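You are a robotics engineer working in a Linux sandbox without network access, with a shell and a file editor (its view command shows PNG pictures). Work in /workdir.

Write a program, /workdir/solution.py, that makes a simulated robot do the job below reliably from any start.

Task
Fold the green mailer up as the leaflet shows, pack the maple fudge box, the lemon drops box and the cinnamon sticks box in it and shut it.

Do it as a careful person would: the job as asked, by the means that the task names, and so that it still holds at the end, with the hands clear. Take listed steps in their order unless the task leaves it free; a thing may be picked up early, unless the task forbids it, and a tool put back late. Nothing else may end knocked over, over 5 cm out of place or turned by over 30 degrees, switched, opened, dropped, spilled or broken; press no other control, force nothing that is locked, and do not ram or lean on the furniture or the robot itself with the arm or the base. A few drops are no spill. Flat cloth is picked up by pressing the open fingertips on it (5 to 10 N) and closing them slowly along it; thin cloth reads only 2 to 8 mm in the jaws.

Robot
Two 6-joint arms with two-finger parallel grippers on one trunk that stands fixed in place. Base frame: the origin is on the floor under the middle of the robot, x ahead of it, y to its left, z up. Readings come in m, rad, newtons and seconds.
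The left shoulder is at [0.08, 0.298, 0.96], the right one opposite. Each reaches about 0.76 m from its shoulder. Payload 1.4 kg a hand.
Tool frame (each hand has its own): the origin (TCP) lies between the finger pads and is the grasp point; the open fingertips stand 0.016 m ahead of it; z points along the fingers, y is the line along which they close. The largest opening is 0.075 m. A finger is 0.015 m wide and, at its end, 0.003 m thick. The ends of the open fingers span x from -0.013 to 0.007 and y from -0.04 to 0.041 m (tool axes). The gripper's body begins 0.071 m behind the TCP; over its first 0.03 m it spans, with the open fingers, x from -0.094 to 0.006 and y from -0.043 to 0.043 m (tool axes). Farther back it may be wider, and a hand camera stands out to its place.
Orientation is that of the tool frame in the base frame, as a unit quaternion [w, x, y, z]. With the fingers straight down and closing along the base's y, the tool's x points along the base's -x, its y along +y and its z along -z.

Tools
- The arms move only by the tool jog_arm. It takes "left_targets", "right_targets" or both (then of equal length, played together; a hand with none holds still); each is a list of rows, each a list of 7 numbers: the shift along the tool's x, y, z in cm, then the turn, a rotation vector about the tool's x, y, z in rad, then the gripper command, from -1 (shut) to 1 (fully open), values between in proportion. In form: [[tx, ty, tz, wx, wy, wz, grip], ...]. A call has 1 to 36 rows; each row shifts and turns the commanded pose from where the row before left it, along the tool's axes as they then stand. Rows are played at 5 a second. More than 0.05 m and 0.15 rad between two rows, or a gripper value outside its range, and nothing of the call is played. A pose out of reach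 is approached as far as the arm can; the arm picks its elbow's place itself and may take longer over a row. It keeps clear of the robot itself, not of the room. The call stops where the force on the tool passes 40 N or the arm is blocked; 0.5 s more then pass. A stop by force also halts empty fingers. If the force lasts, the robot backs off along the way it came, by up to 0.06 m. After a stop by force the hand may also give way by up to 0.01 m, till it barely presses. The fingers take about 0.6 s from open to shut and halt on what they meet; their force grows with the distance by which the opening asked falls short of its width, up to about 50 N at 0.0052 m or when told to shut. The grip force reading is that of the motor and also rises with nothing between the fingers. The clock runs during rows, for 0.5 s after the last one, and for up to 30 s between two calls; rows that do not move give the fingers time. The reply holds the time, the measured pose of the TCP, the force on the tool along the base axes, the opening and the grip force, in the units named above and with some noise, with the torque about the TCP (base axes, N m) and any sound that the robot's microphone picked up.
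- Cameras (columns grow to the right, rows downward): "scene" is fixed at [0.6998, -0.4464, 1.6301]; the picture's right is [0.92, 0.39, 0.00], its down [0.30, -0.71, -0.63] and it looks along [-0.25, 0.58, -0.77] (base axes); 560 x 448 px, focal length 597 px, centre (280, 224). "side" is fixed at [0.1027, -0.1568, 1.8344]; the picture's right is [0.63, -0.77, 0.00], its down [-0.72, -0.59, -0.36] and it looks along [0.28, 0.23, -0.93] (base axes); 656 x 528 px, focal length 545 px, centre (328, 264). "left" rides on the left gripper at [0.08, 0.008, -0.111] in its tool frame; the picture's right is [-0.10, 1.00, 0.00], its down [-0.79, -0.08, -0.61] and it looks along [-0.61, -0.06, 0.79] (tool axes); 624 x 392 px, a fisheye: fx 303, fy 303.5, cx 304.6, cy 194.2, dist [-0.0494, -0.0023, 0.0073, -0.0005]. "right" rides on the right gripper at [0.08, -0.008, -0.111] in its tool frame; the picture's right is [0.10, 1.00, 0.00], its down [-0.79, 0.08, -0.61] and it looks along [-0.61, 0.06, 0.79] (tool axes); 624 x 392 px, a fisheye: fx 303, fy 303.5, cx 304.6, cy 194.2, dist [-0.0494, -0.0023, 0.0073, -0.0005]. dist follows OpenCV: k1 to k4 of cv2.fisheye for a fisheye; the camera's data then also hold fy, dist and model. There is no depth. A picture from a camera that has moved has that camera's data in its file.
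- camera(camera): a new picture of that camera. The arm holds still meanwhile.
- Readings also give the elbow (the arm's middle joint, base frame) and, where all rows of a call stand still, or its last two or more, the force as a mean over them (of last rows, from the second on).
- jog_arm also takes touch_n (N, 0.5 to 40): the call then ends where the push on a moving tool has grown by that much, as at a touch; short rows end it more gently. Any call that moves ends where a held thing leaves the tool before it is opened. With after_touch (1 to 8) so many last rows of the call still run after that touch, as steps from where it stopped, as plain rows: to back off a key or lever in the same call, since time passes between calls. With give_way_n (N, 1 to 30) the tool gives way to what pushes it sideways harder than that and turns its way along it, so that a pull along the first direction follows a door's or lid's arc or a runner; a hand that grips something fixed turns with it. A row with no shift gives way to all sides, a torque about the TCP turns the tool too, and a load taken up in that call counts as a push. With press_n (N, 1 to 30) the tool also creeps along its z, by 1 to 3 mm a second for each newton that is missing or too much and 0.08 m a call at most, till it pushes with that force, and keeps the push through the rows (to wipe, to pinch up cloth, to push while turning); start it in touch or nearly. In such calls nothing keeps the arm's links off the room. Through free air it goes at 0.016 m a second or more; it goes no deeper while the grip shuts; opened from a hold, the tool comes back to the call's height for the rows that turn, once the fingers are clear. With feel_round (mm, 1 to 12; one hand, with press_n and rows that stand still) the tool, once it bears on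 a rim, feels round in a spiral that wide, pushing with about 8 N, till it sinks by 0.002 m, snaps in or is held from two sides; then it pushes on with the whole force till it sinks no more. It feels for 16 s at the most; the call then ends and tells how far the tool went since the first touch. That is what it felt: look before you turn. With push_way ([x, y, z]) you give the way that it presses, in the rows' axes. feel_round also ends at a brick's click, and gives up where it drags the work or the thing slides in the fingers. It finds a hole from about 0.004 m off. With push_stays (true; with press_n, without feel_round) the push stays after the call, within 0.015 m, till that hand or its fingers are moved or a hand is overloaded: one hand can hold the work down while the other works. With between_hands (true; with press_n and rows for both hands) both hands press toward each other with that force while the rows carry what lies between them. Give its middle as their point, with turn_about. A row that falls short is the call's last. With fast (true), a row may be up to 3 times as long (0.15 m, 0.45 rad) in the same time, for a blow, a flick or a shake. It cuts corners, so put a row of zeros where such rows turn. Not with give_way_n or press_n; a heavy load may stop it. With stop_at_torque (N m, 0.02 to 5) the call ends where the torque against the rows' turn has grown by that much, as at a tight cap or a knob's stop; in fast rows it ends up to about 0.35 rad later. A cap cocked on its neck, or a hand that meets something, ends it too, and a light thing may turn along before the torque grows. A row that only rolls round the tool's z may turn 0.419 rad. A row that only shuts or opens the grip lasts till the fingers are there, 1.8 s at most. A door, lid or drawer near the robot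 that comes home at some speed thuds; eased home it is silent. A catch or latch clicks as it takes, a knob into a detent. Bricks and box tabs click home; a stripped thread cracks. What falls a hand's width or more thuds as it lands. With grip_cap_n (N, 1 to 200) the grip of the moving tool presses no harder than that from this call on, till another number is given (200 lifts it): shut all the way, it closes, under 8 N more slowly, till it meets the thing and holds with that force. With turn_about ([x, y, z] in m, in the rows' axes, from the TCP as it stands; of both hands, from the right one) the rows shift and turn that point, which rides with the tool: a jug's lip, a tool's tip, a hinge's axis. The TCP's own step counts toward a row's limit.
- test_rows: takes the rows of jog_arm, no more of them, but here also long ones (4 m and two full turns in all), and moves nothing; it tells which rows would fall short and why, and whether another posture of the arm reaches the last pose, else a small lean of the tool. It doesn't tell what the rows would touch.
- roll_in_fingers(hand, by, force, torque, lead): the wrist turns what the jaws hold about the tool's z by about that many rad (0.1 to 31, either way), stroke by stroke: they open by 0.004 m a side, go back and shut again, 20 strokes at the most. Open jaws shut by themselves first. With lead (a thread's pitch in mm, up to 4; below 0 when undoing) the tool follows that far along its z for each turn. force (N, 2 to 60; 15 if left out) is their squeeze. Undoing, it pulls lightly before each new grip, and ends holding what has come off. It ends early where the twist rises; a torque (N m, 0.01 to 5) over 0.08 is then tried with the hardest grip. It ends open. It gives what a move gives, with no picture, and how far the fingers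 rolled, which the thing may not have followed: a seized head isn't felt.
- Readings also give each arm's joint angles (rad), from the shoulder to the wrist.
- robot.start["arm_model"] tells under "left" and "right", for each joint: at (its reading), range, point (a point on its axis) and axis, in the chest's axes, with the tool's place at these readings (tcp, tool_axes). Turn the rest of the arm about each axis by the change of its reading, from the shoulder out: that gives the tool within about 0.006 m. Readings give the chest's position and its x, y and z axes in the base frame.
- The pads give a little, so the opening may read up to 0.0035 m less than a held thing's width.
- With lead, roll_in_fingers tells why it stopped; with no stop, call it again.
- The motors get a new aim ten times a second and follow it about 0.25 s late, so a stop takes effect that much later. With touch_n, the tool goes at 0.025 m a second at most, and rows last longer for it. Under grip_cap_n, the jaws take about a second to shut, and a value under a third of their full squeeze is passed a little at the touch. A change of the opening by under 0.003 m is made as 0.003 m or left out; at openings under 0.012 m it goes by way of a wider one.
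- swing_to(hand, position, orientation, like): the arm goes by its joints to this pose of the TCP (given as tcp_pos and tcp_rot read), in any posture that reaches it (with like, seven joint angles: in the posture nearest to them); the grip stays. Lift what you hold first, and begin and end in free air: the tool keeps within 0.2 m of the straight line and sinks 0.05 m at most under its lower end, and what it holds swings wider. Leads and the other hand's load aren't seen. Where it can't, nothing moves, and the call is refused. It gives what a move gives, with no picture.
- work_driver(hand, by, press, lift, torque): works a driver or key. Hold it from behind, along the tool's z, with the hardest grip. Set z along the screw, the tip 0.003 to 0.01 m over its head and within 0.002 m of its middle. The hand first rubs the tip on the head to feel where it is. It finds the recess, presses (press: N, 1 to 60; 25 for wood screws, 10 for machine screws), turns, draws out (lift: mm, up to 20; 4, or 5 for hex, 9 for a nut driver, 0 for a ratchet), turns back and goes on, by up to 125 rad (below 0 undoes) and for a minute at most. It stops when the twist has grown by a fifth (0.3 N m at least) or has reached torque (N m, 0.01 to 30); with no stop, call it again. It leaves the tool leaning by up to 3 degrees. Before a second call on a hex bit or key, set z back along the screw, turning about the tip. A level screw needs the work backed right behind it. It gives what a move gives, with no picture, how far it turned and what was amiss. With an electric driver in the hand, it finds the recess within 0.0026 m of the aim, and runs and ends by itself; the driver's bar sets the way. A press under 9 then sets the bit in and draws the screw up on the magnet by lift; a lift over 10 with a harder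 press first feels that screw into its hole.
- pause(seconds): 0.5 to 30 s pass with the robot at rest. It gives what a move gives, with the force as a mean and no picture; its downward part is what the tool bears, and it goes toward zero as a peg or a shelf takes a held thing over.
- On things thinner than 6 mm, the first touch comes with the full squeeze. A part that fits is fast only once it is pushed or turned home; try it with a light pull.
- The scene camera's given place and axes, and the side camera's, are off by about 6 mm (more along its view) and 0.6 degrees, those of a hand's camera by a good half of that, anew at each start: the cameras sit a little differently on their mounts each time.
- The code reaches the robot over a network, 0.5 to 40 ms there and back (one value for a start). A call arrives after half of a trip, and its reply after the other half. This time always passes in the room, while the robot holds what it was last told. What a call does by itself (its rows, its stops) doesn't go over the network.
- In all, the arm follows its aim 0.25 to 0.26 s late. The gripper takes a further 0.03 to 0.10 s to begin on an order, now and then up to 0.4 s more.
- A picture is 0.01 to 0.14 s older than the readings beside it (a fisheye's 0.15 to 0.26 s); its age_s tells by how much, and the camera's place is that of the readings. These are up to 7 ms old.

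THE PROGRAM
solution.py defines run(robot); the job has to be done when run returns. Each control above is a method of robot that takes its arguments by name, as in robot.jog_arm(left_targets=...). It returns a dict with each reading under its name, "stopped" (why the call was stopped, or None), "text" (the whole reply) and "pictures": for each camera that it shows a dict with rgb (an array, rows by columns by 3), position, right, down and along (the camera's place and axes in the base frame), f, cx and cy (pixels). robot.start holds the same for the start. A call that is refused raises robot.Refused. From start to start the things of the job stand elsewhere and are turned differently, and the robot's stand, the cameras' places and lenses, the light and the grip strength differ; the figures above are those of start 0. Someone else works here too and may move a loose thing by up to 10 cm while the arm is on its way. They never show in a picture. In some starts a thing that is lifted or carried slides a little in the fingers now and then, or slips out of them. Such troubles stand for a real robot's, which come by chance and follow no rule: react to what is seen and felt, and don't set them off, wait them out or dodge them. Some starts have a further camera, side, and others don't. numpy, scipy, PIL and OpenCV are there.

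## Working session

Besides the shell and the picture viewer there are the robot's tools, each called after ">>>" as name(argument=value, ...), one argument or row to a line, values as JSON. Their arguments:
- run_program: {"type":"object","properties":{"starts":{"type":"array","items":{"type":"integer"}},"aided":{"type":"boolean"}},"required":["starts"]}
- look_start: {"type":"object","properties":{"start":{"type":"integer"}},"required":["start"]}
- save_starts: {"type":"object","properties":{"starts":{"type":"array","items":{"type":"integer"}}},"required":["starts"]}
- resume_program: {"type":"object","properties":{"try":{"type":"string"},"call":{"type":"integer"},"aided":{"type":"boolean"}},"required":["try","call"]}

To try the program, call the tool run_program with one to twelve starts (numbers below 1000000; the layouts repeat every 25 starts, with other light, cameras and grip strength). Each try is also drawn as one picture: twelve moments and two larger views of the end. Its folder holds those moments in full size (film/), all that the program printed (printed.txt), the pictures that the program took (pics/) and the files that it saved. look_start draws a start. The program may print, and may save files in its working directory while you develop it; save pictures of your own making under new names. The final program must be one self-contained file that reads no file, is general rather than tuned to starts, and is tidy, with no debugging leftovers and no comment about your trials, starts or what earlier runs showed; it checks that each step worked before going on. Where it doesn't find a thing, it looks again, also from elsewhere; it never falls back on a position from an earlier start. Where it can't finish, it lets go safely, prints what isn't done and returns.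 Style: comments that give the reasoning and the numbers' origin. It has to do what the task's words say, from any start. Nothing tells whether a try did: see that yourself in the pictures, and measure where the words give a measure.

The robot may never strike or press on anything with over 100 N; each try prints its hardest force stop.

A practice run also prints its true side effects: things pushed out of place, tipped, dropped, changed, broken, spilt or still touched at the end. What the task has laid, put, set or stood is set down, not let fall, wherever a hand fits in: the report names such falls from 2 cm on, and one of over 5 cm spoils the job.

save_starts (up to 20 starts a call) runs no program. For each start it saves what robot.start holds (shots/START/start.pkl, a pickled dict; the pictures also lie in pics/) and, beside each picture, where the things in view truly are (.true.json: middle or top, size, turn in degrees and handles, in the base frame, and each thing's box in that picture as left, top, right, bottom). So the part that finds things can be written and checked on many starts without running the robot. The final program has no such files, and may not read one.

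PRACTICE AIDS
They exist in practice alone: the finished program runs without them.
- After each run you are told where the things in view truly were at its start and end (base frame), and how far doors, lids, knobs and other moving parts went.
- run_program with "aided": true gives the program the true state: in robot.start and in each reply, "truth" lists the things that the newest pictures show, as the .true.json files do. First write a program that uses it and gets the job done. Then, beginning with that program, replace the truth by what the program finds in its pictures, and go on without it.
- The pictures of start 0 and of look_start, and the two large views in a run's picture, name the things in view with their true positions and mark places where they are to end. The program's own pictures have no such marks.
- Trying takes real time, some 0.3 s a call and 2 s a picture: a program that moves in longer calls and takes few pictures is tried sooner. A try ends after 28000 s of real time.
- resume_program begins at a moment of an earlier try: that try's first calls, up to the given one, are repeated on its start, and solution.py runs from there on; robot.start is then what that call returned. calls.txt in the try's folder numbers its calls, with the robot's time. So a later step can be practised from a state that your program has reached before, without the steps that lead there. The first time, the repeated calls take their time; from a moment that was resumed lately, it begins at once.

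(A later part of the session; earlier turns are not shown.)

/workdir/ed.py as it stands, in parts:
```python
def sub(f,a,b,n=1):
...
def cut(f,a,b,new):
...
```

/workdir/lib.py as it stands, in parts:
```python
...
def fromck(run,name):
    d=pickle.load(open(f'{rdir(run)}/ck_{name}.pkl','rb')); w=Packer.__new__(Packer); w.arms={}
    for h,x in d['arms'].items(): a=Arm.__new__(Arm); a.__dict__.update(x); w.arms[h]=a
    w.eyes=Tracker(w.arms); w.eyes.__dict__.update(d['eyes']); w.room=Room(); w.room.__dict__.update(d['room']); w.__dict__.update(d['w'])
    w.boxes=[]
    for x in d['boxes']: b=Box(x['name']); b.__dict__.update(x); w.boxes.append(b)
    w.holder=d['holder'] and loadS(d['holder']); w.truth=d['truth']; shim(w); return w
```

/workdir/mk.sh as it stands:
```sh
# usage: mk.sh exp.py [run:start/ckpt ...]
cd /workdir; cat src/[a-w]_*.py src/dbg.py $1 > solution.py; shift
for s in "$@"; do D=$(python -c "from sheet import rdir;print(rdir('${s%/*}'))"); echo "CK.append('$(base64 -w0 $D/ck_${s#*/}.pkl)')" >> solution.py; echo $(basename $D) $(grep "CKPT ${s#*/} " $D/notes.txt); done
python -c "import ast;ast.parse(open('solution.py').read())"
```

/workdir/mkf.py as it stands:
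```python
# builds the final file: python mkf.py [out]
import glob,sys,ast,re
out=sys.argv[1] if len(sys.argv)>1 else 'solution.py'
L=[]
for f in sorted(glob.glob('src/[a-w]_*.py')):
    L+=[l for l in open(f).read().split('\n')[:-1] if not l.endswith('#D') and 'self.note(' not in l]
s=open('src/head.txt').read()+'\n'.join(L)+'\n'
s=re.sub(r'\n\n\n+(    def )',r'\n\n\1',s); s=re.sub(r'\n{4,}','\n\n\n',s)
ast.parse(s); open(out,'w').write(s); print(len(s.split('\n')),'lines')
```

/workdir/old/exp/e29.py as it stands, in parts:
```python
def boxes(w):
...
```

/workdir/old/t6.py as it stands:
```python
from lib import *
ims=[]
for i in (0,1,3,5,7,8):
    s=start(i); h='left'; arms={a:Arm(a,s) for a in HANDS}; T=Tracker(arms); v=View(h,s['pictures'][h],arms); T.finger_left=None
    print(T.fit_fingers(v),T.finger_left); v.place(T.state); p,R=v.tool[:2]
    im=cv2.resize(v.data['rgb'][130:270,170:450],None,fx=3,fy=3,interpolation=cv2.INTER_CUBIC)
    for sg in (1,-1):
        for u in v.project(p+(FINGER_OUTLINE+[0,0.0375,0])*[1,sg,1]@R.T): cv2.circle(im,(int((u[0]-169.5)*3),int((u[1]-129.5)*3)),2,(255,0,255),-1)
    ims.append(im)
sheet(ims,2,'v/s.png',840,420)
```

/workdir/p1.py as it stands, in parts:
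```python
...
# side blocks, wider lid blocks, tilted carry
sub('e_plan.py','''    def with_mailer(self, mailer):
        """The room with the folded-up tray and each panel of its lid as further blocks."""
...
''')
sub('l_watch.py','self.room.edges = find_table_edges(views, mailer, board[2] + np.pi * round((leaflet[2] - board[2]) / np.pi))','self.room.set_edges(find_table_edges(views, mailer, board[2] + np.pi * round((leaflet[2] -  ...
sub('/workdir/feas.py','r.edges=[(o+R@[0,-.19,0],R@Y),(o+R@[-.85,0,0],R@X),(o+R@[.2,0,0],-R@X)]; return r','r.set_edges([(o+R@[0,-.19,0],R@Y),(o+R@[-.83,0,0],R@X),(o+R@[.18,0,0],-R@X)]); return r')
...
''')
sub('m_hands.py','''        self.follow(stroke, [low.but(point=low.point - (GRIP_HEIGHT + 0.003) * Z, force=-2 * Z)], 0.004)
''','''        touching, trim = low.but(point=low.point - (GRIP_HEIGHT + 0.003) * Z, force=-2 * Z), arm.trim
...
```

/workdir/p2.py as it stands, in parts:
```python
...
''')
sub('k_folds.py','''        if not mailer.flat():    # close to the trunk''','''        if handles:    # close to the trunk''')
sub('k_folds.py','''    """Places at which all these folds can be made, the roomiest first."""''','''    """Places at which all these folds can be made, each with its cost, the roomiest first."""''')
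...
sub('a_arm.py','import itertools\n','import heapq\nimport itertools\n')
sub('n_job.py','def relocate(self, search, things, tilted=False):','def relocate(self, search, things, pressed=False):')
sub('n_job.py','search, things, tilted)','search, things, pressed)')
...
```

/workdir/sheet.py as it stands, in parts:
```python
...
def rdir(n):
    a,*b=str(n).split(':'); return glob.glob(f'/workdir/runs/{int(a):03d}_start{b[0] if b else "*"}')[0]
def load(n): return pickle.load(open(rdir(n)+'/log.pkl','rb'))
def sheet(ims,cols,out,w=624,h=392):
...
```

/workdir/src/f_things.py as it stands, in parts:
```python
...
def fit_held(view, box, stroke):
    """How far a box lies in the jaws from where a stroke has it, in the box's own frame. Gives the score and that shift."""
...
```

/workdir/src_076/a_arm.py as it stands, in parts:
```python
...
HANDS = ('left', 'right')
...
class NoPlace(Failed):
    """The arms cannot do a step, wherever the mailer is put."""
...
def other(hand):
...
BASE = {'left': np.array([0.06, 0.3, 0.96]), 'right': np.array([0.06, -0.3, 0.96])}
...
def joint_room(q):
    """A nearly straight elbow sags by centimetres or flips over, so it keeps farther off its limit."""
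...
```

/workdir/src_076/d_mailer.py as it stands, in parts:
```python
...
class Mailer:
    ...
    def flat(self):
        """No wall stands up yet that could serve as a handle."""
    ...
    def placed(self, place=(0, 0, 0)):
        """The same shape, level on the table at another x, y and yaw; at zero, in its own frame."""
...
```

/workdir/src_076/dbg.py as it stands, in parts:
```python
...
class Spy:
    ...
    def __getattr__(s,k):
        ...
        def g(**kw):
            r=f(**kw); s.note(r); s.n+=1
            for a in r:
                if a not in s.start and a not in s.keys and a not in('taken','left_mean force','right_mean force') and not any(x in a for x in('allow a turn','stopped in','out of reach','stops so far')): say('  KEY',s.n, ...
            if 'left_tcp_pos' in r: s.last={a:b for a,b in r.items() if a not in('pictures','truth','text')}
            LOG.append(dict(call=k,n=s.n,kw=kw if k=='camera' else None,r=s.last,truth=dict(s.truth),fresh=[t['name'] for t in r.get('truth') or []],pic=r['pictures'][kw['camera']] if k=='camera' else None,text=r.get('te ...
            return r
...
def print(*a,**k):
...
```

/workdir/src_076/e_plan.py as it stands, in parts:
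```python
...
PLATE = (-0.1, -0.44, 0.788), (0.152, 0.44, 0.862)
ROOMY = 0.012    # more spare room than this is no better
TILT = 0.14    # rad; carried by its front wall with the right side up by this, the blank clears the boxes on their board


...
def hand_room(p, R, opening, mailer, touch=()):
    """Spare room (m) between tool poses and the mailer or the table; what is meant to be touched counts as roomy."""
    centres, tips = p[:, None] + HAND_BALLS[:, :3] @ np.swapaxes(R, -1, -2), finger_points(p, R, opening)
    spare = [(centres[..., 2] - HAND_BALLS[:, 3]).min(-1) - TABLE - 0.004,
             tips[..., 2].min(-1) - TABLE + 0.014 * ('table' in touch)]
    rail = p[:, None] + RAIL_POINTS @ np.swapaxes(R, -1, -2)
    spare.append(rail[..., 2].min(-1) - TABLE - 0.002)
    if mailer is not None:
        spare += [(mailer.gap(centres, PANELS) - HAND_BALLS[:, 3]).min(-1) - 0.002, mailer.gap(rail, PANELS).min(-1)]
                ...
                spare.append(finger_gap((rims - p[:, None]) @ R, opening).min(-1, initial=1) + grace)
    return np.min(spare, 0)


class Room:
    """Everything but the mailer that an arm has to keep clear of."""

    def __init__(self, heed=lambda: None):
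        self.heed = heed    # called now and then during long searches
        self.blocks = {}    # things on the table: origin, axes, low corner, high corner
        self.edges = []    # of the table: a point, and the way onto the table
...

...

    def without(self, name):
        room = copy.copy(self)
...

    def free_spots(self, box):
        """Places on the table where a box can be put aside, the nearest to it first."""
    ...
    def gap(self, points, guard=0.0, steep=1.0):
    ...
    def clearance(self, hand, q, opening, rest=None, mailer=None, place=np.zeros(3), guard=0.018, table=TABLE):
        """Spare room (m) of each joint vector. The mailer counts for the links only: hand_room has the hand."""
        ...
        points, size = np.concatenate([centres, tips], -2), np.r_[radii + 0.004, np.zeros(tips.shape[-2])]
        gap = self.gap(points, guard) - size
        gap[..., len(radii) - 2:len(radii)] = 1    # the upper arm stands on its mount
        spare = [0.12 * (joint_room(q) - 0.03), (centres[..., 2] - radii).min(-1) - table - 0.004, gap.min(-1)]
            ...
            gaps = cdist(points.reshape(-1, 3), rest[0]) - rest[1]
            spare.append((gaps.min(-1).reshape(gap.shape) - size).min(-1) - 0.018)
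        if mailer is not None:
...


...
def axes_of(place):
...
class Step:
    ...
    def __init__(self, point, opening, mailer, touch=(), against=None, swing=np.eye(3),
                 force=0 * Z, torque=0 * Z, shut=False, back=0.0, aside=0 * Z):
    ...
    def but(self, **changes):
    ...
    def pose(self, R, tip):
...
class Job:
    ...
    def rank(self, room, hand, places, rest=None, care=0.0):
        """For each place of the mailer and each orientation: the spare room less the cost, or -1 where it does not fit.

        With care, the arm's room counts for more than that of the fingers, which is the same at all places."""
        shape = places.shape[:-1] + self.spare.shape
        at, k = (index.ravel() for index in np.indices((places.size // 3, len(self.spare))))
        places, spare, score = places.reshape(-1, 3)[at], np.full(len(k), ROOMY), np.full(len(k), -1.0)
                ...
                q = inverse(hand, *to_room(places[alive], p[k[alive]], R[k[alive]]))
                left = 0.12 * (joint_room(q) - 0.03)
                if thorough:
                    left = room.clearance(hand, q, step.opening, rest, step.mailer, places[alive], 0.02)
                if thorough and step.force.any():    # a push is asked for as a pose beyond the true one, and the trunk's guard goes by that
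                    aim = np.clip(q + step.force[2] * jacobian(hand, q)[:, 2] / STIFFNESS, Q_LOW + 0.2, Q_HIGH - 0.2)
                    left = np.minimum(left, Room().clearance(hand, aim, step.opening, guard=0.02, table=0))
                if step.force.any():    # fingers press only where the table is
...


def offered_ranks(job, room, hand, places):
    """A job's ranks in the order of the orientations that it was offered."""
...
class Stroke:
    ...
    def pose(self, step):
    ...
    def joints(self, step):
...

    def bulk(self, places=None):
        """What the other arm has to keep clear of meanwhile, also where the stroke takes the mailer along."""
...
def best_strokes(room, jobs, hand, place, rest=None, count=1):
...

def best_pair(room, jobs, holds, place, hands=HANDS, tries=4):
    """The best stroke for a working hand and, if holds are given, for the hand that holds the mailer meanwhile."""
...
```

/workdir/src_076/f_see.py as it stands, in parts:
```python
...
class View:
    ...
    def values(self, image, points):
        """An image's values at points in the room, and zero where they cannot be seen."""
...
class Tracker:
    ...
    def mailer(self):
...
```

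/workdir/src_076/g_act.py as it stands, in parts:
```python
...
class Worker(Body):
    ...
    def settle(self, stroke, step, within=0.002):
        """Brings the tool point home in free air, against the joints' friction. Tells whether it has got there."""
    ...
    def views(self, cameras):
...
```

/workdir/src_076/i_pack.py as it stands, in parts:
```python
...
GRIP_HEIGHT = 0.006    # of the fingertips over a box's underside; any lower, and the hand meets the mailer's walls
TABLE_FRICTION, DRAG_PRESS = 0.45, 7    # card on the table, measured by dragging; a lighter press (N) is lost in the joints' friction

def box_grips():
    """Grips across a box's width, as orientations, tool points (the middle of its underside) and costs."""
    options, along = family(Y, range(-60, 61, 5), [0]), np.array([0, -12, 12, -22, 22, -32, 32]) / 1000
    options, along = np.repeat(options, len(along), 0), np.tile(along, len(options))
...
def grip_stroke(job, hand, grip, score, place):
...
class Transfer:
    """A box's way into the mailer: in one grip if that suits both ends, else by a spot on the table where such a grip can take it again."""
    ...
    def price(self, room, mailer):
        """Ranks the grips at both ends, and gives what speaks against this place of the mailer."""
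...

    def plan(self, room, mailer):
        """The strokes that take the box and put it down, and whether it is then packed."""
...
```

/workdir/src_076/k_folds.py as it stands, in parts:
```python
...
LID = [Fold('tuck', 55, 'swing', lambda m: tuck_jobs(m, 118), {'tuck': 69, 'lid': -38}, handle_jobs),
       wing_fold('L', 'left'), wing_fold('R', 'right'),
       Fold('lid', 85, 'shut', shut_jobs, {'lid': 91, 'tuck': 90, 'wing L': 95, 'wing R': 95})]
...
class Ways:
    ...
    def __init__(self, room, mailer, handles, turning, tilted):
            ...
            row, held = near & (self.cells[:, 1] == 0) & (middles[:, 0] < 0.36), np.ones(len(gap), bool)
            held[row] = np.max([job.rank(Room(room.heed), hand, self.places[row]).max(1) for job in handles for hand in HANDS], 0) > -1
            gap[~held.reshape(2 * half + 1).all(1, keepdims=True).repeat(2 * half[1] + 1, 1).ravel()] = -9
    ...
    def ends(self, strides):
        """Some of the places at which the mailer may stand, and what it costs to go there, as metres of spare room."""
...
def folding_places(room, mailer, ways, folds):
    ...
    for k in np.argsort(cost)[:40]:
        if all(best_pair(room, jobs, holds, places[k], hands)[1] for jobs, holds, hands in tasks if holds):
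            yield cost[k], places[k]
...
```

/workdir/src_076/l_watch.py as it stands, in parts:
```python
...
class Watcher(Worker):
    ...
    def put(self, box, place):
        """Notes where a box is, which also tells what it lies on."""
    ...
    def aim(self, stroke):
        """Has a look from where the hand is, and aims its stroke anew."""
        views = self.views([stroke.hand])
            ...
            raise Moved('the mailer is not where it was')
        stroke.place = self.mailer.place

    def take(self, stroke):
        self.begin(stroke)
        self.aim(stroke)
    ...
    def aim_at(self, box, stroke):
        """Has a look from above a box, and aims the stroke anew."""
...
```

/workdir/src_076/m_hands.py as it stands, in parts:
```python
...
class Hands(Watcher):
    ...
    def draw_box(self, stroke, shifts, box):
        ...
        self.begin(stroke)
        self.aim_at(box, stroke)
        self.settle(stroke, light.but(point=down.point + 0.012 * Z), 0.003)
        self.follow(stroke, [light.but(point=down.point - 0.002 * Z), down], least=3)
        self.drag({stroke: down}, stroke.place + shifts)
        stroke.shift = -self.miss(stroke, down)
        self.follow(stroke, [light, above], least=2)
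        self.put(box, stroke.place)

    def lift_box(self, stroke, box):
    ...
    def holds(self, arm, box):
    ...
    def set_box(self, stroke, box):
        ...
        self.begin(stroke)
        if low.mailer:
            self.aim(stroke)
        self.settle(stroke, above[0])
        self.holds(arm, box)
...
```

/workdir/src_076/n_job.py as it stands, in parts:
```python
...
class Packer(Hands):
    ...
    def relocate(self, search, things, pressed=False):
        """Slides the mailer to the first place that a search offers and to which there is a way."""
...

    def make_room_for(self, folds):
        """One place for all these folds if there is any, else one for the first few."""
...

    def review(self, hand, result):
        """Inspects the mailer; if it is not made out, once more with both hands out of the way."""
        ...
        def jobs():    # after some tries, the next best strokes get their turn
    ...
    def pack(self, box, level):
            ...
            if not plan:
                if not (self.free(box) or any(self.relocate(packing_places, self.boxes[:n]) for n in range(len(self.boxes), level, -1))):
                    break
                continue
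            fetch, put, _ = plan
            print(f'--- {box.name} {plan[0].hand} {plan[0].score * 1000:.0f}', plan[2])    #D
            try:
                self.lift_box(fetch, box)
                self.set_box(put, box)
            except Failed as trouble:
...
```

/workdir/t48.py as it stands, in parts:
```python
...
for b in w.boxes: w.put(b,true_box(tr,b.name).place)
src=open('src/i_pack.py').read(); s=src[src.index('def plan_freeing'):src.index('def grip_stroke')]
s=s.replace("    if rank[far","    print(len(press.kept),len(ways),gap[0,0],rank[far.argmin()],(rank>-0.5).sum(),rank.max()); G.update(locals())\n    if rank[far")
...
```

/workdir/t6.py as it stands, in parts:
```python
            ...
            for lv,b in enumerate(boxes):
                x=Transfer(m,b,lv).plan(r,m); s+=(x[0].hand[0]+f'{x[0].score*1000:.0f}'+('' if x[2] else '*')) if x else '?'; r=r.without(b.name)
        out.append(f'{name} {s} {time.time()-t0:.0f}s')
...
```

```bash
cd /workdir && cat > e1.py <<'E'
from ed import *
# --- daring, elbow term, chunks
sub('e_plan.py','''ROOMY = 0.012    # more spare room than this is no better
''','''ROOMY = 0.012    # more spare room than this is no better
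DARING = 0.0035    # the part of each margin that may be given up where nothing fits otherwise
''')
sub('e_plan.py','''    def __init__(self, heed=lambda: None):
        self.heed = heed    # called now and then during long searches
''','''    def __init__(self, heed, daring=0.0):
        self.heed, self.daring = heed, daring    # heed is called now and then during long searches
''')
sub('e_plan.py','''    def without(self, name):''','''    def bare(self):
        """The room with nothing but the robot in it."""
        return Room(self.heed, self.daring)

    def without(self, name):''')
sub('e_plan.py','''gap = self.gap(points, guard) - size
''','''gap = self.gap(points, guard - self.daring) - size
''')
sub('e_plan.py','''- size).min(-1) - 0.018)''','''- size).min(-1) - 0.018 + self.daring)''')
sub('e_plan.py','''        return np.min(spare, 0)


def arm_bulk''','''        return np.min(spare, 0) + self.daring


def arm_bulk''')
sub('e_plan.py','''        shape = places.shape[:-1] + self.spare.shape
''','''        if places.ndim > 1 and len(places) > 1 and len(places) * len(self.spare) > 20000:    # in parts, to save memory
            return np.vstack([self.rank(room, hand, part, rest, care) for part in np.array_split(places, 2)])
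        shape = places.shape[:-1] + self.spare.shape
''')
sub('e_plan.py','''                left = 0.12 * (joint_room(q) - 0.03)
                if thorough:
                    left = room.clearance(hand, q, step.opening, rest, step.mailer, places[alive], 0.02)
''','''                left = np.minimum(0.12 * (joint_room(q) - 0.03), 0.04 * (q[:, 2] - 0.55)) + room.daring    # a bent elbow aims better
                if thorough:
                    left = np.minimum(left, room.clearance(hand, q, step.opening, rest, step.mailer, places[alive], 0.02))
''')
sub('e_plan.py','Room().clearance(hand, aim','room.bare().clearance(hand, aim')
sub('k_folds.py','job.rank(Room(room.heed), hand','job.rank(room.bare(), hand')
cut('e_plan.py','def best_pair(','PARK = ','''def best_pair(room, jobs, holds, place, hands=HANDS, tries=60):
    """The best stroke for a working hand and, if holds are given, for the hand that holds the mailer meanwhile."""
    best = (-1, None, None)
    for hand in hands:
        for k, work in enumerate(best_strokes(room, jobs, hand, place, None, tries if holds else 1)):
            if work.score <= best[0] or best[1] and k > 3:
                break
            for hold in best_strokes(room, holds, other(hand), place, work.bulk()) if holds else [None]:
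                score = min(work.score, hold.score if hold else 1)
                if score > best[0]:
                    best = score, work, hold
    return best


''')
sub('k_folds.py','''        if all(best_pair(room, jobs, holds, places[k], hands)[1] for''','''        if all(best_pair(room, jobs, holds, places[k], hands, 60 if room.daring else 4)[1] for''')
cut('n_job.py','    def make_room_for(','    def review(','''    def dare(self):
        """From now on, plans with smaller margins. Tells whether that is new."""
        new, self.room.daring = not self.room.daring, DARING
        print('DARING', new)    #D
        return new

    def make_room_for(self, folds):
        """One place for all these folds if there is any, else one for the first few."""
        counts = sorted({min(len(folds), n) for n in (99, 5, 3, 1)}, reverse=True)
        while not any(self.relocate(folding_places, folds[:n], pressed) for pressed in (False, True)[int(self.mailer.flat()):] for n in counts):
            if not self.dare():
                raise NoPlace(f'there is no place at which the {folds[0].name} can be folded')

''')
sub('n_job.py','''for n in range(len(self.boxes), level, -1))):''','''for n in range(len(self.boxes), level, -1))
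                        or self.dare()):''')
sub('n_job.py','''            fetch, put, _ = plan
            print(f'--- {box.name} {plan[0].hand} {plan[0].score * 1000:.0f}', plan[2])    #D
            try:
                self.lift_box(fetch, box)
''','''            fetch, put = plan
            print(f'--- {box.name} {fetch.hand} {fetch.score * 1000:.0f}', put.steps[0].mailer is not None)    #D
            try:
                self.lift_box(fetch, box)
                put.shift_load((fetch.tip - put.tip) @ put.R[0])
''')
# --- Transfer.plan
cut('i_pack.py','    def plan(self, room, mailer):',None,'''    def by_table(self):
        enough = min(0.001, max(ranks.max() for ranks in self.fetching.values()) - 0.002)
        for spot in self.around.free_spots(self.box):
            if min(np.linalg.norm(spot[:2] - base[:2]) for base in BASE.values()) > 0.5:    # the reach of an upright hand
                continue
            both = np.array([spot, spot + np.pi * Z])
            there = {hand: offered_ranks(self.table, self.around, hand, both) for hand in HANDS}
            if max(np.minimum(there[hand], self.stacking[hand]).max() for hand in HANDS) < 0:
                continue
            for hand in HANDS:
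                scores = np.minimum(self.fetching[hand][:, None], there[hand])
                if scores.max() > enough:
                    end, way, grip = np.unravel_index(scores.argmax(), scores.shape)
                    return (grip_stroke(self.fetch, hand, grip, scores.max(), self.ends[end]),
                            grip_stroke(self.table, hand, grip, scores.max(), both[way]))
        return None

    def plan(self, room, mailer):
        """The strokes that take the box and put it down, in the mailer or on the way there."""
        if self.price(room, mailer) > 1:
            return None
        score, hand, end, grip = self.direct
        direct = score > -1 and (grip_stroke(self.fetch, hand, grip, score, self.ends[end]), grip_stroke(self.stack, hand, grip, score, mailer.place))
        return direct if score > -0.002 else self.by_table() or direct
''')
sub('i_pack.py','np.array([0, -12, 12, -22, 22, -32, 32]) / 1000','np.array([0, -12, 12, -22, 22, -32, 32, -FAR_GRIP, FAR_GRIP]) / 1000')
sub('i_pack.py','TABLE_FRICTION, DRAG_PRESS =','FAR_GRIP = 42    # mm from a box\'s middle; the whole finger is then still on the shortest box\nTABLE_FRICTION, DRAG_PRESS =')
sub('e_plan.py','''    def bulk(self, places=None):''','''    def shift_load(self, by):
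        """The tool point is the middle of a box: moves it along that box, as far as the hand then stays clear of the card."""
        tips, options = self.tip + np.linspace(by, 0, 9)[:, None] * self.R[0], np.tile(self.R, (9, 1, 1))
        spare = np.min([hand_room(*step.pose(options, tips), step.opening, step.mailer, step.touch) for step in self.steps], 0)
        self.tip = tips[np.argmax(spare > min(spare[-1], 0) - 0.003)]

    def bulk(self, places=None):''')
sub('m_hands.py','''        self.aim_at(box, stroke)
        self.settle(stroke, low.but(point=low.point + 0.02 * Z))
''','''        self.aim_at(box, stroke)
        outward = np.sign((stroke.place - BASE[stroke.hand])[:2] @ axes_of(stroke.place)[:2, 0])
        while stroke.joints(low)[2] < 0.7 and outward * stroke.tip @ stroke.R[0] < FAR_GRIP / 1000 - 0.003:
            stroke.tip = stroke.tip + 0.003 * outward * stroke.R[0]    # a stretched arm sags, so it takes the box nearer its near end
        print('    along', round(stroke.tip @ stroke.R[0] * 1000), 'elbow', stroke.joints(low)[2].round(2))    #D
        self.settle(stroke, low.but(point=low.point + 0.02 * Z))
''')
sub('m_hands.py','''        if low.mailer:
            self.aim(stroke)
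''','''        if low.mailer:    # a box that lies over 0.012 m off the middle is in the way of a wing
            score, shift = fit_held(self.aim(stroke), box, stroke)
            print('    held', round(score, 2), shift * 1000)    #D
            stroke.shift_load(0.8 * shift[0] * (score > 0.15))
''')
sub('l_watch.py','''        """Has a look from where the hand is, and aims its stroke anew."""''','''        """Has a look from where the hand is, and aims its stroke anew. Gives the hand's view."""''')
sub('l_watch.py','''        stroke.place = self.mailer.place

''','''        stroke.place = self.mailer.place
        return views[0]

''')
# --- debug: no pictures in memory
sub('dbg.py',"pic=r['pictures'][kw['camera']] if k=='camera' else None","pic={a:b for a,b in r['pictures'][kw['camera']].items() if a!='rgb'} if k=='camera' else None")
sub('sheet.py' if 0 else './sheet.py',"def load(n): return pickle.load(open(rdir(n)+'/log.pkl','rb'))","""class Lazy(dict):
    def __missing__(s,k):
        if k!='rgb': raise KeyError(k)
        s[k]=cv2.imread(s['file'])[...,::-1].copy(); return s[k]
def load(n):
    L=pickle.load(open(rdir(n)+'/log.pkl','rb')); P=[l for l in L if l['pic'] is not None]
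    F=sorted(glob.glob(rdir(n)+'/pics/*.png'),key=lambda f:int(f.split('/')[-1].split('_')[0]))[-len(P):]
    for l,f in zip(P,F):
        if 'rgb' not in l['pic']: l['pic']=Lazy(l['pic'],file=f)
    return L""")
sub('./lib.py','w.room=Room();','w.room=Room(lambda:None);')
sub('./t6.py',"('' if x[2] else '*')","('' if x[1].steps[0].mailer else '*')")
E
python e1.py; grep -n "Room(" src/*.py *.py | grep -v "^solution\|^e1\|^t[0-9]" | head; cat feas.py | head -20
```

```text
src/e_plan.py:69:        return Room(self.heed, self.daring)
src/g_act.py:9:        self.room, self.eyes = Room(self.keep_in_touch), Tracker(self.arms)
feas.py:5:    l=t['lemon drops box']; o=np.array([*l['centre'][:2],TABLE]); R=turn(l['yaw']*DEG*Z); r=Room()
fin.py:724:                    left = np.minimum(left, Room().clearance(hand, aim, step.opening, guard=0.02, table=0))
fin.py:1384:        self.room, self.eyes = Room(self.keep_in_touch), Tracker(self.arms)
fin.py:2008:            held[row] = np.max([job.rank(Room(room.heed), hand, self.places[row]).max(1) for job in handles for hand in HANDS], 0) > -1
lib.py:36:    w.eyes=Tracker(w.arms); w.eyes.__dict__.update(d['eyes']); w.room=Room(lambda:None); w.room.__dict__.update(d['room']); w.__dict__.update(d['w'])
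from lib import *
import sys,time
LEAF=pickle.load(open('leaf.pkl','rb'))
def room_of(t):
    l=t['lemon drops box']; o=np.array([*l['centre'][:2],TABLE]); R=turn(l['yaw']*DEG*Z); r=Room()
    r.blocks['board']=(o,R,np.array([-.078,-.133,-.1]),np.array([.078,.133,.016]))
    for n in BOXES: r.blocks[n]=true_box(t,n).block()
    c=t["green mailer"]; r.cleared=np.array([*c["centre"][:2],c["yaw"]*DEG])
    r.blocks['leaflet']=leaflet_block(min(LEAF.items(),key=lambda kv:np.abs(np.array(truth(kv[0])['green mailer']['centre'])-c['centre']).sum())[1])
    r.set_edges([(o+R@[0,-.19,0],R@Y),(o+R@[-.83,0,0],R@X),(o+R@[.18,0,0],-R@X)]); return r
FLAT=Mailer(np.zeros(6+len(CREASES)))
def grid(i,m=FLAT):
    t=truth(i); r=room_of(t); c=t['green mailer']; p0=np.array([*c['centre'][:2],c['yaw']*DEG])
    P=np.array([p0+[x,y,a*DEG] for x in np.arange(-.18,.19,.03) for y in np.arange(-.18,.19,.03) for a in range(-75,76,15)])
    return r,p0,P[(r.fits(m,P)>0)|(np.abs(P-p0).sum(1)<1e-6)]
def cost(P,p0): return np.hypot(*(P-p0)[:,:2].T)+0.15*np.abs((P-p0)[:,2])
def sc(r,jobs,P,hands=HANDS): return np.max([j.rank(r,h,P).max(1,initial=-1) for j in jobs for h in hands],0)
TRAYM=FLAT.bent({'front':89,'back':89,'lid':-38,**{f'{p} {s}':a for p,a in(('front ear',89.5),('back ear',89.5),('outer',90),('top',79),('inner',101)) for s in 'LR'}})
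```

```bash
cd /workdir && sed -i 's/r=Room()/r=Room(lambda:None)/' feas.py && cat > t70.py <<'E'
from lib import *
import resource
for run in ('76:83','76:62','76:97'):
    w=fromck(run,'C2'); t=time.time(); b=w.boxes[2]; T=Transfer(w.mailer,b,2); p=T.plan(w.room,w.mailer)
    print(run,'direct',T.direct,p and [(s.hand,round(s.score*1000,1),round(s.tip@s.R[0]*1000),s.joints(s.steps[-1])[2].round(2),s.steps[0].mailer is not None, round(np.degrees(np.arccos(-s.R[2,2])))) for s in p],round(time.time()-t,1))
    if p:
        for by in (-.03,.03):
            s=copy.copy(p[1]); s.shift_load(by); print('   ',by,round((s.tip-p[1].tip)@s.R[0]*1000))
w=fromck('76:96','D2'); t=time.time(); f=LID[2]; m=w.mailer.placed(); print(best_pair(w.room,f.jobs(m),f.holds(m),w.mailer.place,f.hands),time.time()-t)
print(resource.getrusage(0).ru_maxrss/1e3)
E
OMP_NUM_THREADS=1 python t70.py; (OMP_NUM_THREADS=1 timeout 500 python t6.py 2 8 12 > o1.txt 2>&1 &  OMP_NUM_THREADS=1 timeout 500 python t6.py 17 21 4 > o2.txt 2>&1; wait); cat o1.txt o2.txt
```

```text
76:83 direct (np.float64(-0.0012364004892832345), 'left', np.int64(1), np.int64(12)) [('left', np.float64(-1.2), 22, np.float64(0.7), False, 55), ('left', np.float64(-1.2), 22, np.float64(2.39), True, 55)] 0.2
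    -0.03 -30
    0.03 30
76:62 direct (np.float64(0.0006796371214606144), 'left', np.int64(1), np.int64(23)) [('left', np.float64(0.7), 32, np.float64(0.83), False, 50), ('left', np.float64(0.7), 32, np.float64(2.79), True, 50)] 0.2
    -0.03 -30
    0.03 26
76:97 direct (np.float64(0.0028000000000001648), 'left', np.int64(1), np.int64(19)) [('left', np.float64(2.8), 12, np.float64(0.84), False, 50), ('left', np.float64(2.8), 12, np.float64(2.85), True, 50)] 0.2
    -0.03 -30
    0.03 30
(np.float64(-0.0018540594550324149), <lib.Stroke object at 0x7f5458de3250>, <lib.Stroke object at 0x7f546daf23f0>) 0.6310465335845947
116.212
2 (0.24,0.21,-25) | F (0.32,0.17,7)R+L,g9 l12l2l12 5s | A (0.28,0.23,-97)L,L,TTg11n5 l12l4r10l9l-2 (0.32,0.15,-97)L,g15n3 l-0l-3l10l10 (0.32,0.25,-73)L,g19 l7 44s | B (0.34,0.23,-89)L,g36 r-6r4r3 8s | C (0.26,0.15,-109)L,g25r3r5l5 32s | D (0.30,0.13,-93)L,g40 r11l1r6l10 22s
8 (0.40,0.19,-44) | F (0.32,0.19,-68)R+L,g8 l10l2l12 11s | A (0.34,0.21,-92)L,g32 l12l9r10l0l4l-0l-3l7l8l7 28s | B (0.32,0.21,-76)L,g44 r2r4r3 7s | C (0.32,0.25,-56)L,g55r4*l2*l-1 25s | D (0.32,0.21,-88)L,g36 r11l6r6l10 22s
12 (0.34,0.25,-46) | F  l10l2l12 8s | A (0.34,0.23,-94)L,g19 l12l9r10l8l10l-0l-3l10l10l7 30s | B (0.34,0.21,-78)L,g61 r1r4r3 8s | C (0.34,0.21,-58)L,g64l2*l1*l-1 28s | D (0.30,0.23,-82)L,g44 r6l6r0l10 28s
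17 (0.34,0.25,-68) | F (0.32,0.24,-68)L,g17 l10l2l12 9s | A (0.34,0.24,-92)L,g30 l12l9r10l9l10l-0l-3l11l10l7 30s | B (0.34,0.20,-76)L,g55 r0r4r3 8s | C (0.34,0.20,-56)L,g59l3*l1*l-1 26s | D (0.32,0.20,-88)L,g33 r11l6r6l10 26s
21 (0.31,0.28,-40) | F (0.33,0.20,-64)R+L,g6 l10l2l12 7s | A (0.35,0.22,-88)L,g10 l12l6r-1l9l10l-0l-3l11l10l3 25s | B (0.33,0.22,-80)L,g58 r2r4r3 7s | C (0.33,0.22,-60)L,g61l3*l1l4 26s | D (0.31,0.20,-92)L,g23 r11l6r6l10 25s
4 (0.42,-0.14,-80) | F (0.38,0.02,-64)R+L,g16 l12l2r12 12s | A (0.34,-0.04,-104)R,g28 l10l9r10l9l11l-0l-5l11l8l3 26s | B (0.38,-0.04,-96)L,g38 r2r4r7 12s | C r4r6r6 41s | D (0.34,-0.06,-104)L,g28 r11l6r6r9 21s
```

```bash
cd /workdir && rm -rf src_077 && cp -r src src_077 && sh mk.sh x_run.py && python mkf.py fin.py && python lint.py fin.py; ls runs | sed 's/.*start//' | sort -n | uniq | tr '\n' ' '; pgrep -a python
```

```text
2909 lines
unknown self attrs {'chance'}
unused globals ['Panel', 'run']
unused methods []
unused attrs ['load']
```

>>> run_program(
  starts=[62,97,83,96,60,77,67,79,84,86,94,88],
  aided=true,
)

```text
start 62: the program ran to its end; ended at 1552 s after 1136 calls; force stops 0; side effects: none; picture: runs/077_start62/film.png
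truly, at the start (base frame, m): green mailer middle [0.345, 0.248, 0.751], turned -46.0 degrees; maple fudge box middle [0.581, -0.098, 0.774], turned -45.0 degrees; green mailer inside top [0.347, 0.251, 0.753], turned -46.0 degrees; lemon drops box middle [0.643, -0.035, 0.774], turned -45.0 degrees; cinnamon sticks box middle [0.706, 0.027, 0.774], turned -45.0 degrees; green mailer front wall middle [0.279, 0.184, 0.751], turned to 0.0 degrees (shut 90.0, open 0.0); green mailer right front ear middle [0.36, 0.102, 0.751], turned to -0.0 degrees (shut 90.0, open 0.0); green mailer left front ear middle [0.199, 0.267, 0.751], turned to -0.0 degrees (shut 90.0, open 0.0); green mailer right outer wall middle [0.435, 0.155, 0.751], turned to -0.0 degrees (shut 90.0, open 0.0); green mailer left outer wall middle [0.255, 0.34, 0.751], turned to -0.0 degrees (shut 90.0, open 0.0); green mailer back wall middle [0.411, 0.312, 0.751], turned to -0.0 degrees (shut 90.0, open 0.0); green mailer right wall top middle [0.462, 0.127, 0.751], turned to 0.0 degrees (shut 90.0, open 0.0); green mailer left wall top middle [0.227, 0.368, 0.751], turned to 0.0 degrees (shut 90.0, open 0.0); green mailer right back ear middle [0.49, 0.228, 0.751], turned to 0.0 degrees (shut 90.0, open 0.0); green mailer left back ear middle [0.329, 0.393, 0.751], turned to 0.0 degrees (shut 90.0, open 0.0); green mailer right inner wall middle [0.488, 0.1, 0.751], turned to 0.0 degrees (shut 90.0, open 0.0)
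truly, at the end (base frame, m): green mailer middle [0.321, 0.21, 0.751], turned -89.0 degrees; green mailer left wall top middle [0.32, 0.3, 0.823], turned to 81.3 degrees (shut 90.0, open 0.0); green mailer left front ear middle [0.288, 0.299, 0.786], turned to 89.5 degrees (shut 90.0, open 0.0); green mailer left outer wall middle [0.32, 0.303, 0.787], turned to 89.7 degrees (shut 90.0, open 0.0); green mailer left lid wing middle [0.322, 0.291, 0.794], turned to 91.1 degrees (shut 90.0, open 0.0); green mailer left inner wall middle [0.32, 0.296, 0.789], turned to 98.1 degrees (shut 90.0, open 0.0); green mailer lid middle [0.321, 0.21, 0.82], turned to 91.5 degrees (shut 90.0, open 0.0); green mailer front wall middle [0.264, 0.209, 0.787], turned to 89.4 degrees (shut 90.0, open 0.0); green mailer back wall middle [0.377, 0.211, 0.787], turned to 90.9 degrees (shut 90.0, open 0.0)
truly, parts that move: green mailer front wall turns from 90 (shut) to 0 (open) degrees: 0 at the start, 0 to 160.7 on the way, 89.4 at the end; green mailer right front ear turns from 90 (shut) to 0 (open) degrees: -0 at the start, -71.8 to 158.5 on the way, 89.5 at the end; green mailer left front ear turns from 90 (shut) to 0 (open) degrees: -0 at the start, -71.8 to 145.6 on the way, 89.5 at the end; green mailer right outer wall turns from 90 (shut) to 0 (open) degrees: -0 at the start, -4.5 to 90.5 on the way, 89.7 at the end; green mailer left outer wall turns from 90 (shut) to 0 (open) degrees: -0 at the start, -3.9 to 90.4 on the way, 89.7 at the end; green mailer back wall turns from 90 (shut) to 0 (open) degrees: -0 at the start, -0.3 to 99.1 on the way, 90.9 at the end; green mailer right wall top turns from 90 (shut) to 0 (open) degrees: 0 at the start, -5.8 to 98 on the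 way, 81 at the end; green mailer left wall top turns from 90 (shut) to 0 (open) degrees: 0 at the start, -5.8 to 98.2 on the way, 81.3 at the end
The END
calls 1136 wall 2254 cpu 125

start 97: the program ran to its end; ended at 1647 s after 1155 calls; force stops 0; side effects: none; picture: runs/077_start97/film.png
truly, at the start (base frame, m): green mailer middle [0.337, 0.199, 0.751], turned -20.0 degrees; maple fudge box middle [0.546, -0.133, 0.774], turned -45.0 degrees; green mailer inside top [0.338, 0.203, 0.753], turned -20.0 degrees; lemon drops box middle [0.608, -0.071, 0.774], turned -45.0 degrees; cinnamon sticks box middle [0.67, -0.009, 0.774], turned -45.0 degrees; green mailer back wall middle [0.369, 0.285, 0.751], turned to -0.0 degrees (shut 90.0, open 0.0); green mailer left outer wall middle [0.216, 0.244, 0.751], turned to -0.0 degrees (shut 90.0, open 0.0); green mailer left back ear middle [0.261, 0.324, 0.751], turned to 0.0 degrees (shut 90.0, open 0.0); green mailer front wall middle [0.305, 0.113, 0.751], turned to 0.0 degrees (shut 90.0, open 0.0); green mailer left wall top middle [0.18, 0.258, 0.751], turned to 0.0 degrees (shut 90.0, open 0.0); green mailer left front ear middle [0.197, 0.154, 0.751], turned to -0.0 degrees (shut 90.0, open 0.0); green mailer right back ear middle [0.476, 0.244, 0.751], turned to 0.0 degrees (shut 90.0, open 0.0); green mailer right outer wall middle [0.458, 0.154, 0.751], turned to -0.0 degrees (shut 90.0, open 0.0); green mailer lid middle [0.401, 0.37, 0.751], turned to -0.0 degrees (shut 90.0, open 0.0); green mailer right front ear middle [0.413, 0.074, 0.751], turned to -0.0 degrees (shut 90.0, open 0.0); green mailer left lid wing middle [0.299, 0.407, 0.751], turned to 0.0 degrees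 (shut 90.0, open 0.0)
truly, at the end (base frame, m): green mailer middle [0.361, 0.084, 0.751], turned -71.0 degrees; green mailer left wall top middle [0.332, 0.17, 0.823], turned to 84.1 degrees (shut 90.0, open 0.0); green mailer left outer wall middle [0.331, 0.173, 0.787], turned to 89.6 degrees (shut 90.0, open 0.0)
truly, parts that move: green mailer back wall turns from 90 (shut) to 0 (open) degrees: -0 at the start, -0.3 to 105.8 on the way, 91.1 at the end; green mailer left outer wall turns from 90 (shut) to 0 (open) degrees: -0 at the start, -4.1 to 90.4 on the way, 89.6 at the end; green mailer left back ear turns from 90 (shut) to 0 (open) degrees: 0 at the start, -64.9 to 145.4 on the way, 89.5 at the end; green mailer front wall turns from 90 (shut) to 0 (open) degrees: 0 at the start, 0 to 158.9 on the way, 89.3 at the end; green mailer left wall top turns from 90 (shut) to 0 (open) degrees: 0 at the start, -5.8 to 98 on the way, 84.1 at the end; green mailer left front ear turns from 90 (shut) to 0 (open) degrees: -0 at the start, -65.7 to 146.7 on the way, 89.5 at the end; green mailer right back ear turns from 90 (shut) to 0 (open) degrees: 0 at the start, -64.9 to 159.2 on the way, 89.5 at the end; green mailer right outer wall turns from 90 (shut) to 0 (open) degrees: -0 at the start, -5.9 to 90.4 on the way, 89.7 at the end
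While folding the front: the edge has slipped out of the pinch.
While folding the inner L: the edge has slipped out of the pinch.
The END
calls 1155 wall 2452 cpu 144

start 83: the program ran to its end; ended at 1630 s after 1170 calls; force stops 1, the hardest at 40 N; side effects: none; picture: runs/077_start83/film.png
truly, at the start (base frame, m): green mailer middle [0.401, 0.186, 0.751], turned -44.0 degrees; maple fudge box middle [0.581, -0.098, 0.774], turned -45.0 degrees; green mailer inside top [0.404, 0.189, 0.753], turned -44.0 degrees; lemon drops box middle [0.643, -0.035, 0.774], turned -45.0 degrees; cinnamon sticks box middle [0.706, 0.027, 0.774], turned -45.0 degrees; green mailer left front ear middle [0.255, 0.2, 0.751], turned to -0.0 degrees (shut 90.0, open 0.0); green mailer front wall middle [0.338, 0.12, 0.751], turned to 0.0 degrees (shut 90.0, open 0.0); green mailer left outer wall middle [0.308, 0.275, 0.751], turned to -0.0 degrees (shut 90.0, open 0.0); green mailer left wall top middle [0.279, 0.302, 0.751], turned to 0.0 degrees (shut 90.0, open 0.0); green mailer left inner wall middle [0.252, 0.328, 0.751], turned to 0.0 degrees (shut 90.0, open 0.0); green mailer right front ear middle [0.422, 0.041, 0.751], turned to -0.0 degrees (shut 90.0, open 0.0); green mailer left back ear middle [0.38, 0.331, 0.751], turned to 0.0 degrees (shut 90.0, open 0.0); green mailer back wall middle [0.465, 0.253, 0.751], turned to -0.0 degrees (shut 90.0, open 0.0); green mailer right outer wall middle [0.495, 0.097, 0.751], turned to -0.0 degrees (shut 90.0, open 0.0); green mailer right wall top middle [0.523, 0.071, 0.751], turned to 0.0 degrees (shut 90.0, open 0.0); green mailer right back ear middle [0.547, 0.173, 0.751], turned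 to 0.0 degrees (shut 90.0, open 0.0)
truly, at the end (base frame, m): green mailer middle [0.321, 0.212, 0.751], turned -82.0 degrees; green mailer left wall top middle [0.309, 0.302, 0.823], turned to 81.0 degrees (shut 90.0, open 0.0); green mailer left front ear middle [0.277, 0.297, 0.786], turned to 89.5 degrees (shut 90.0, open 0.0); green mailer left outer wall middle [0.308, 0.305, 0.787], turned to 89.7 degrees (shut 90.0, open 0.0); green mailer left lid wing middle [0.312, 0.293, 0.794], turned to 92.1 degrees (shut 90.0, open 0.0); green mailer left inner wall middle [0.309, 0.298, 0.789], turned to 98.4 degrees (shut 90.0, open 0.0); green mailer lid middle [0.322, 0.212, 0.82], turned to 91.5 degrees (shut 90.0, open 0.0); green mailer front wall middle [0.265, 0.205, 0.787], turned to 89.4 degrees (shut 90.0, open 0.0); green mailer back wall middle [0.377, 0.22, 0.787], turned to 90.9 degrees (shut 90.0, open 0.0)
truly, parts that move: green mailer left front ear turns from 90 (shut) to 0 (open) degrees: -0 at the start, -70.8 to 146.9 on the way, 89.5 at the end; green mailer front wall turns from 90 (shut) to 0 (open) degrees: 0 at the start, 0 to 160.7 on the way, 89.4 at the end; green mailer left outer wall turns from 90 (shut) to 0 (open) degrees: -0 at the start, -3.8 to 90.4 on the way, 89.7 at the end; green mailer left wall top turns from 90 (shut) to 0 (open) degrees: 0 at the start, -5.8 to 98 on the way, 81 at the end; green mailer left inner wall turns from 90 (shut) to 0 (open) degrees: 0 at the start, 0 to 121 on the way, 98.4 at the end; green mailer right front ear turns from 90 (shut) to 0 (open) degrees: -0 at the start, -70.8 to 153.4 on the way, 89.5 at the end; green mailer left back ear turns from 90 (shut) to 0 (open) degrees: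 0 at the start, -76.9 to 147 on the way, 89.5 at the end; green mailer back wall turns from 90 (shut) to 0 (open) degrees: -0 at the start, -0.2 to 94.7 on the way, 90.9 at the end
While packing the cinnamon sticks box: it is not where it was.
The END
calls 1170 wall 2364 cpu 137

start 96: the program ran to its end; ended at 1694 s after 1230 calls; force stops 2, the hardest at 40 N; side effects: none; picture: runs/077_start96/film.png
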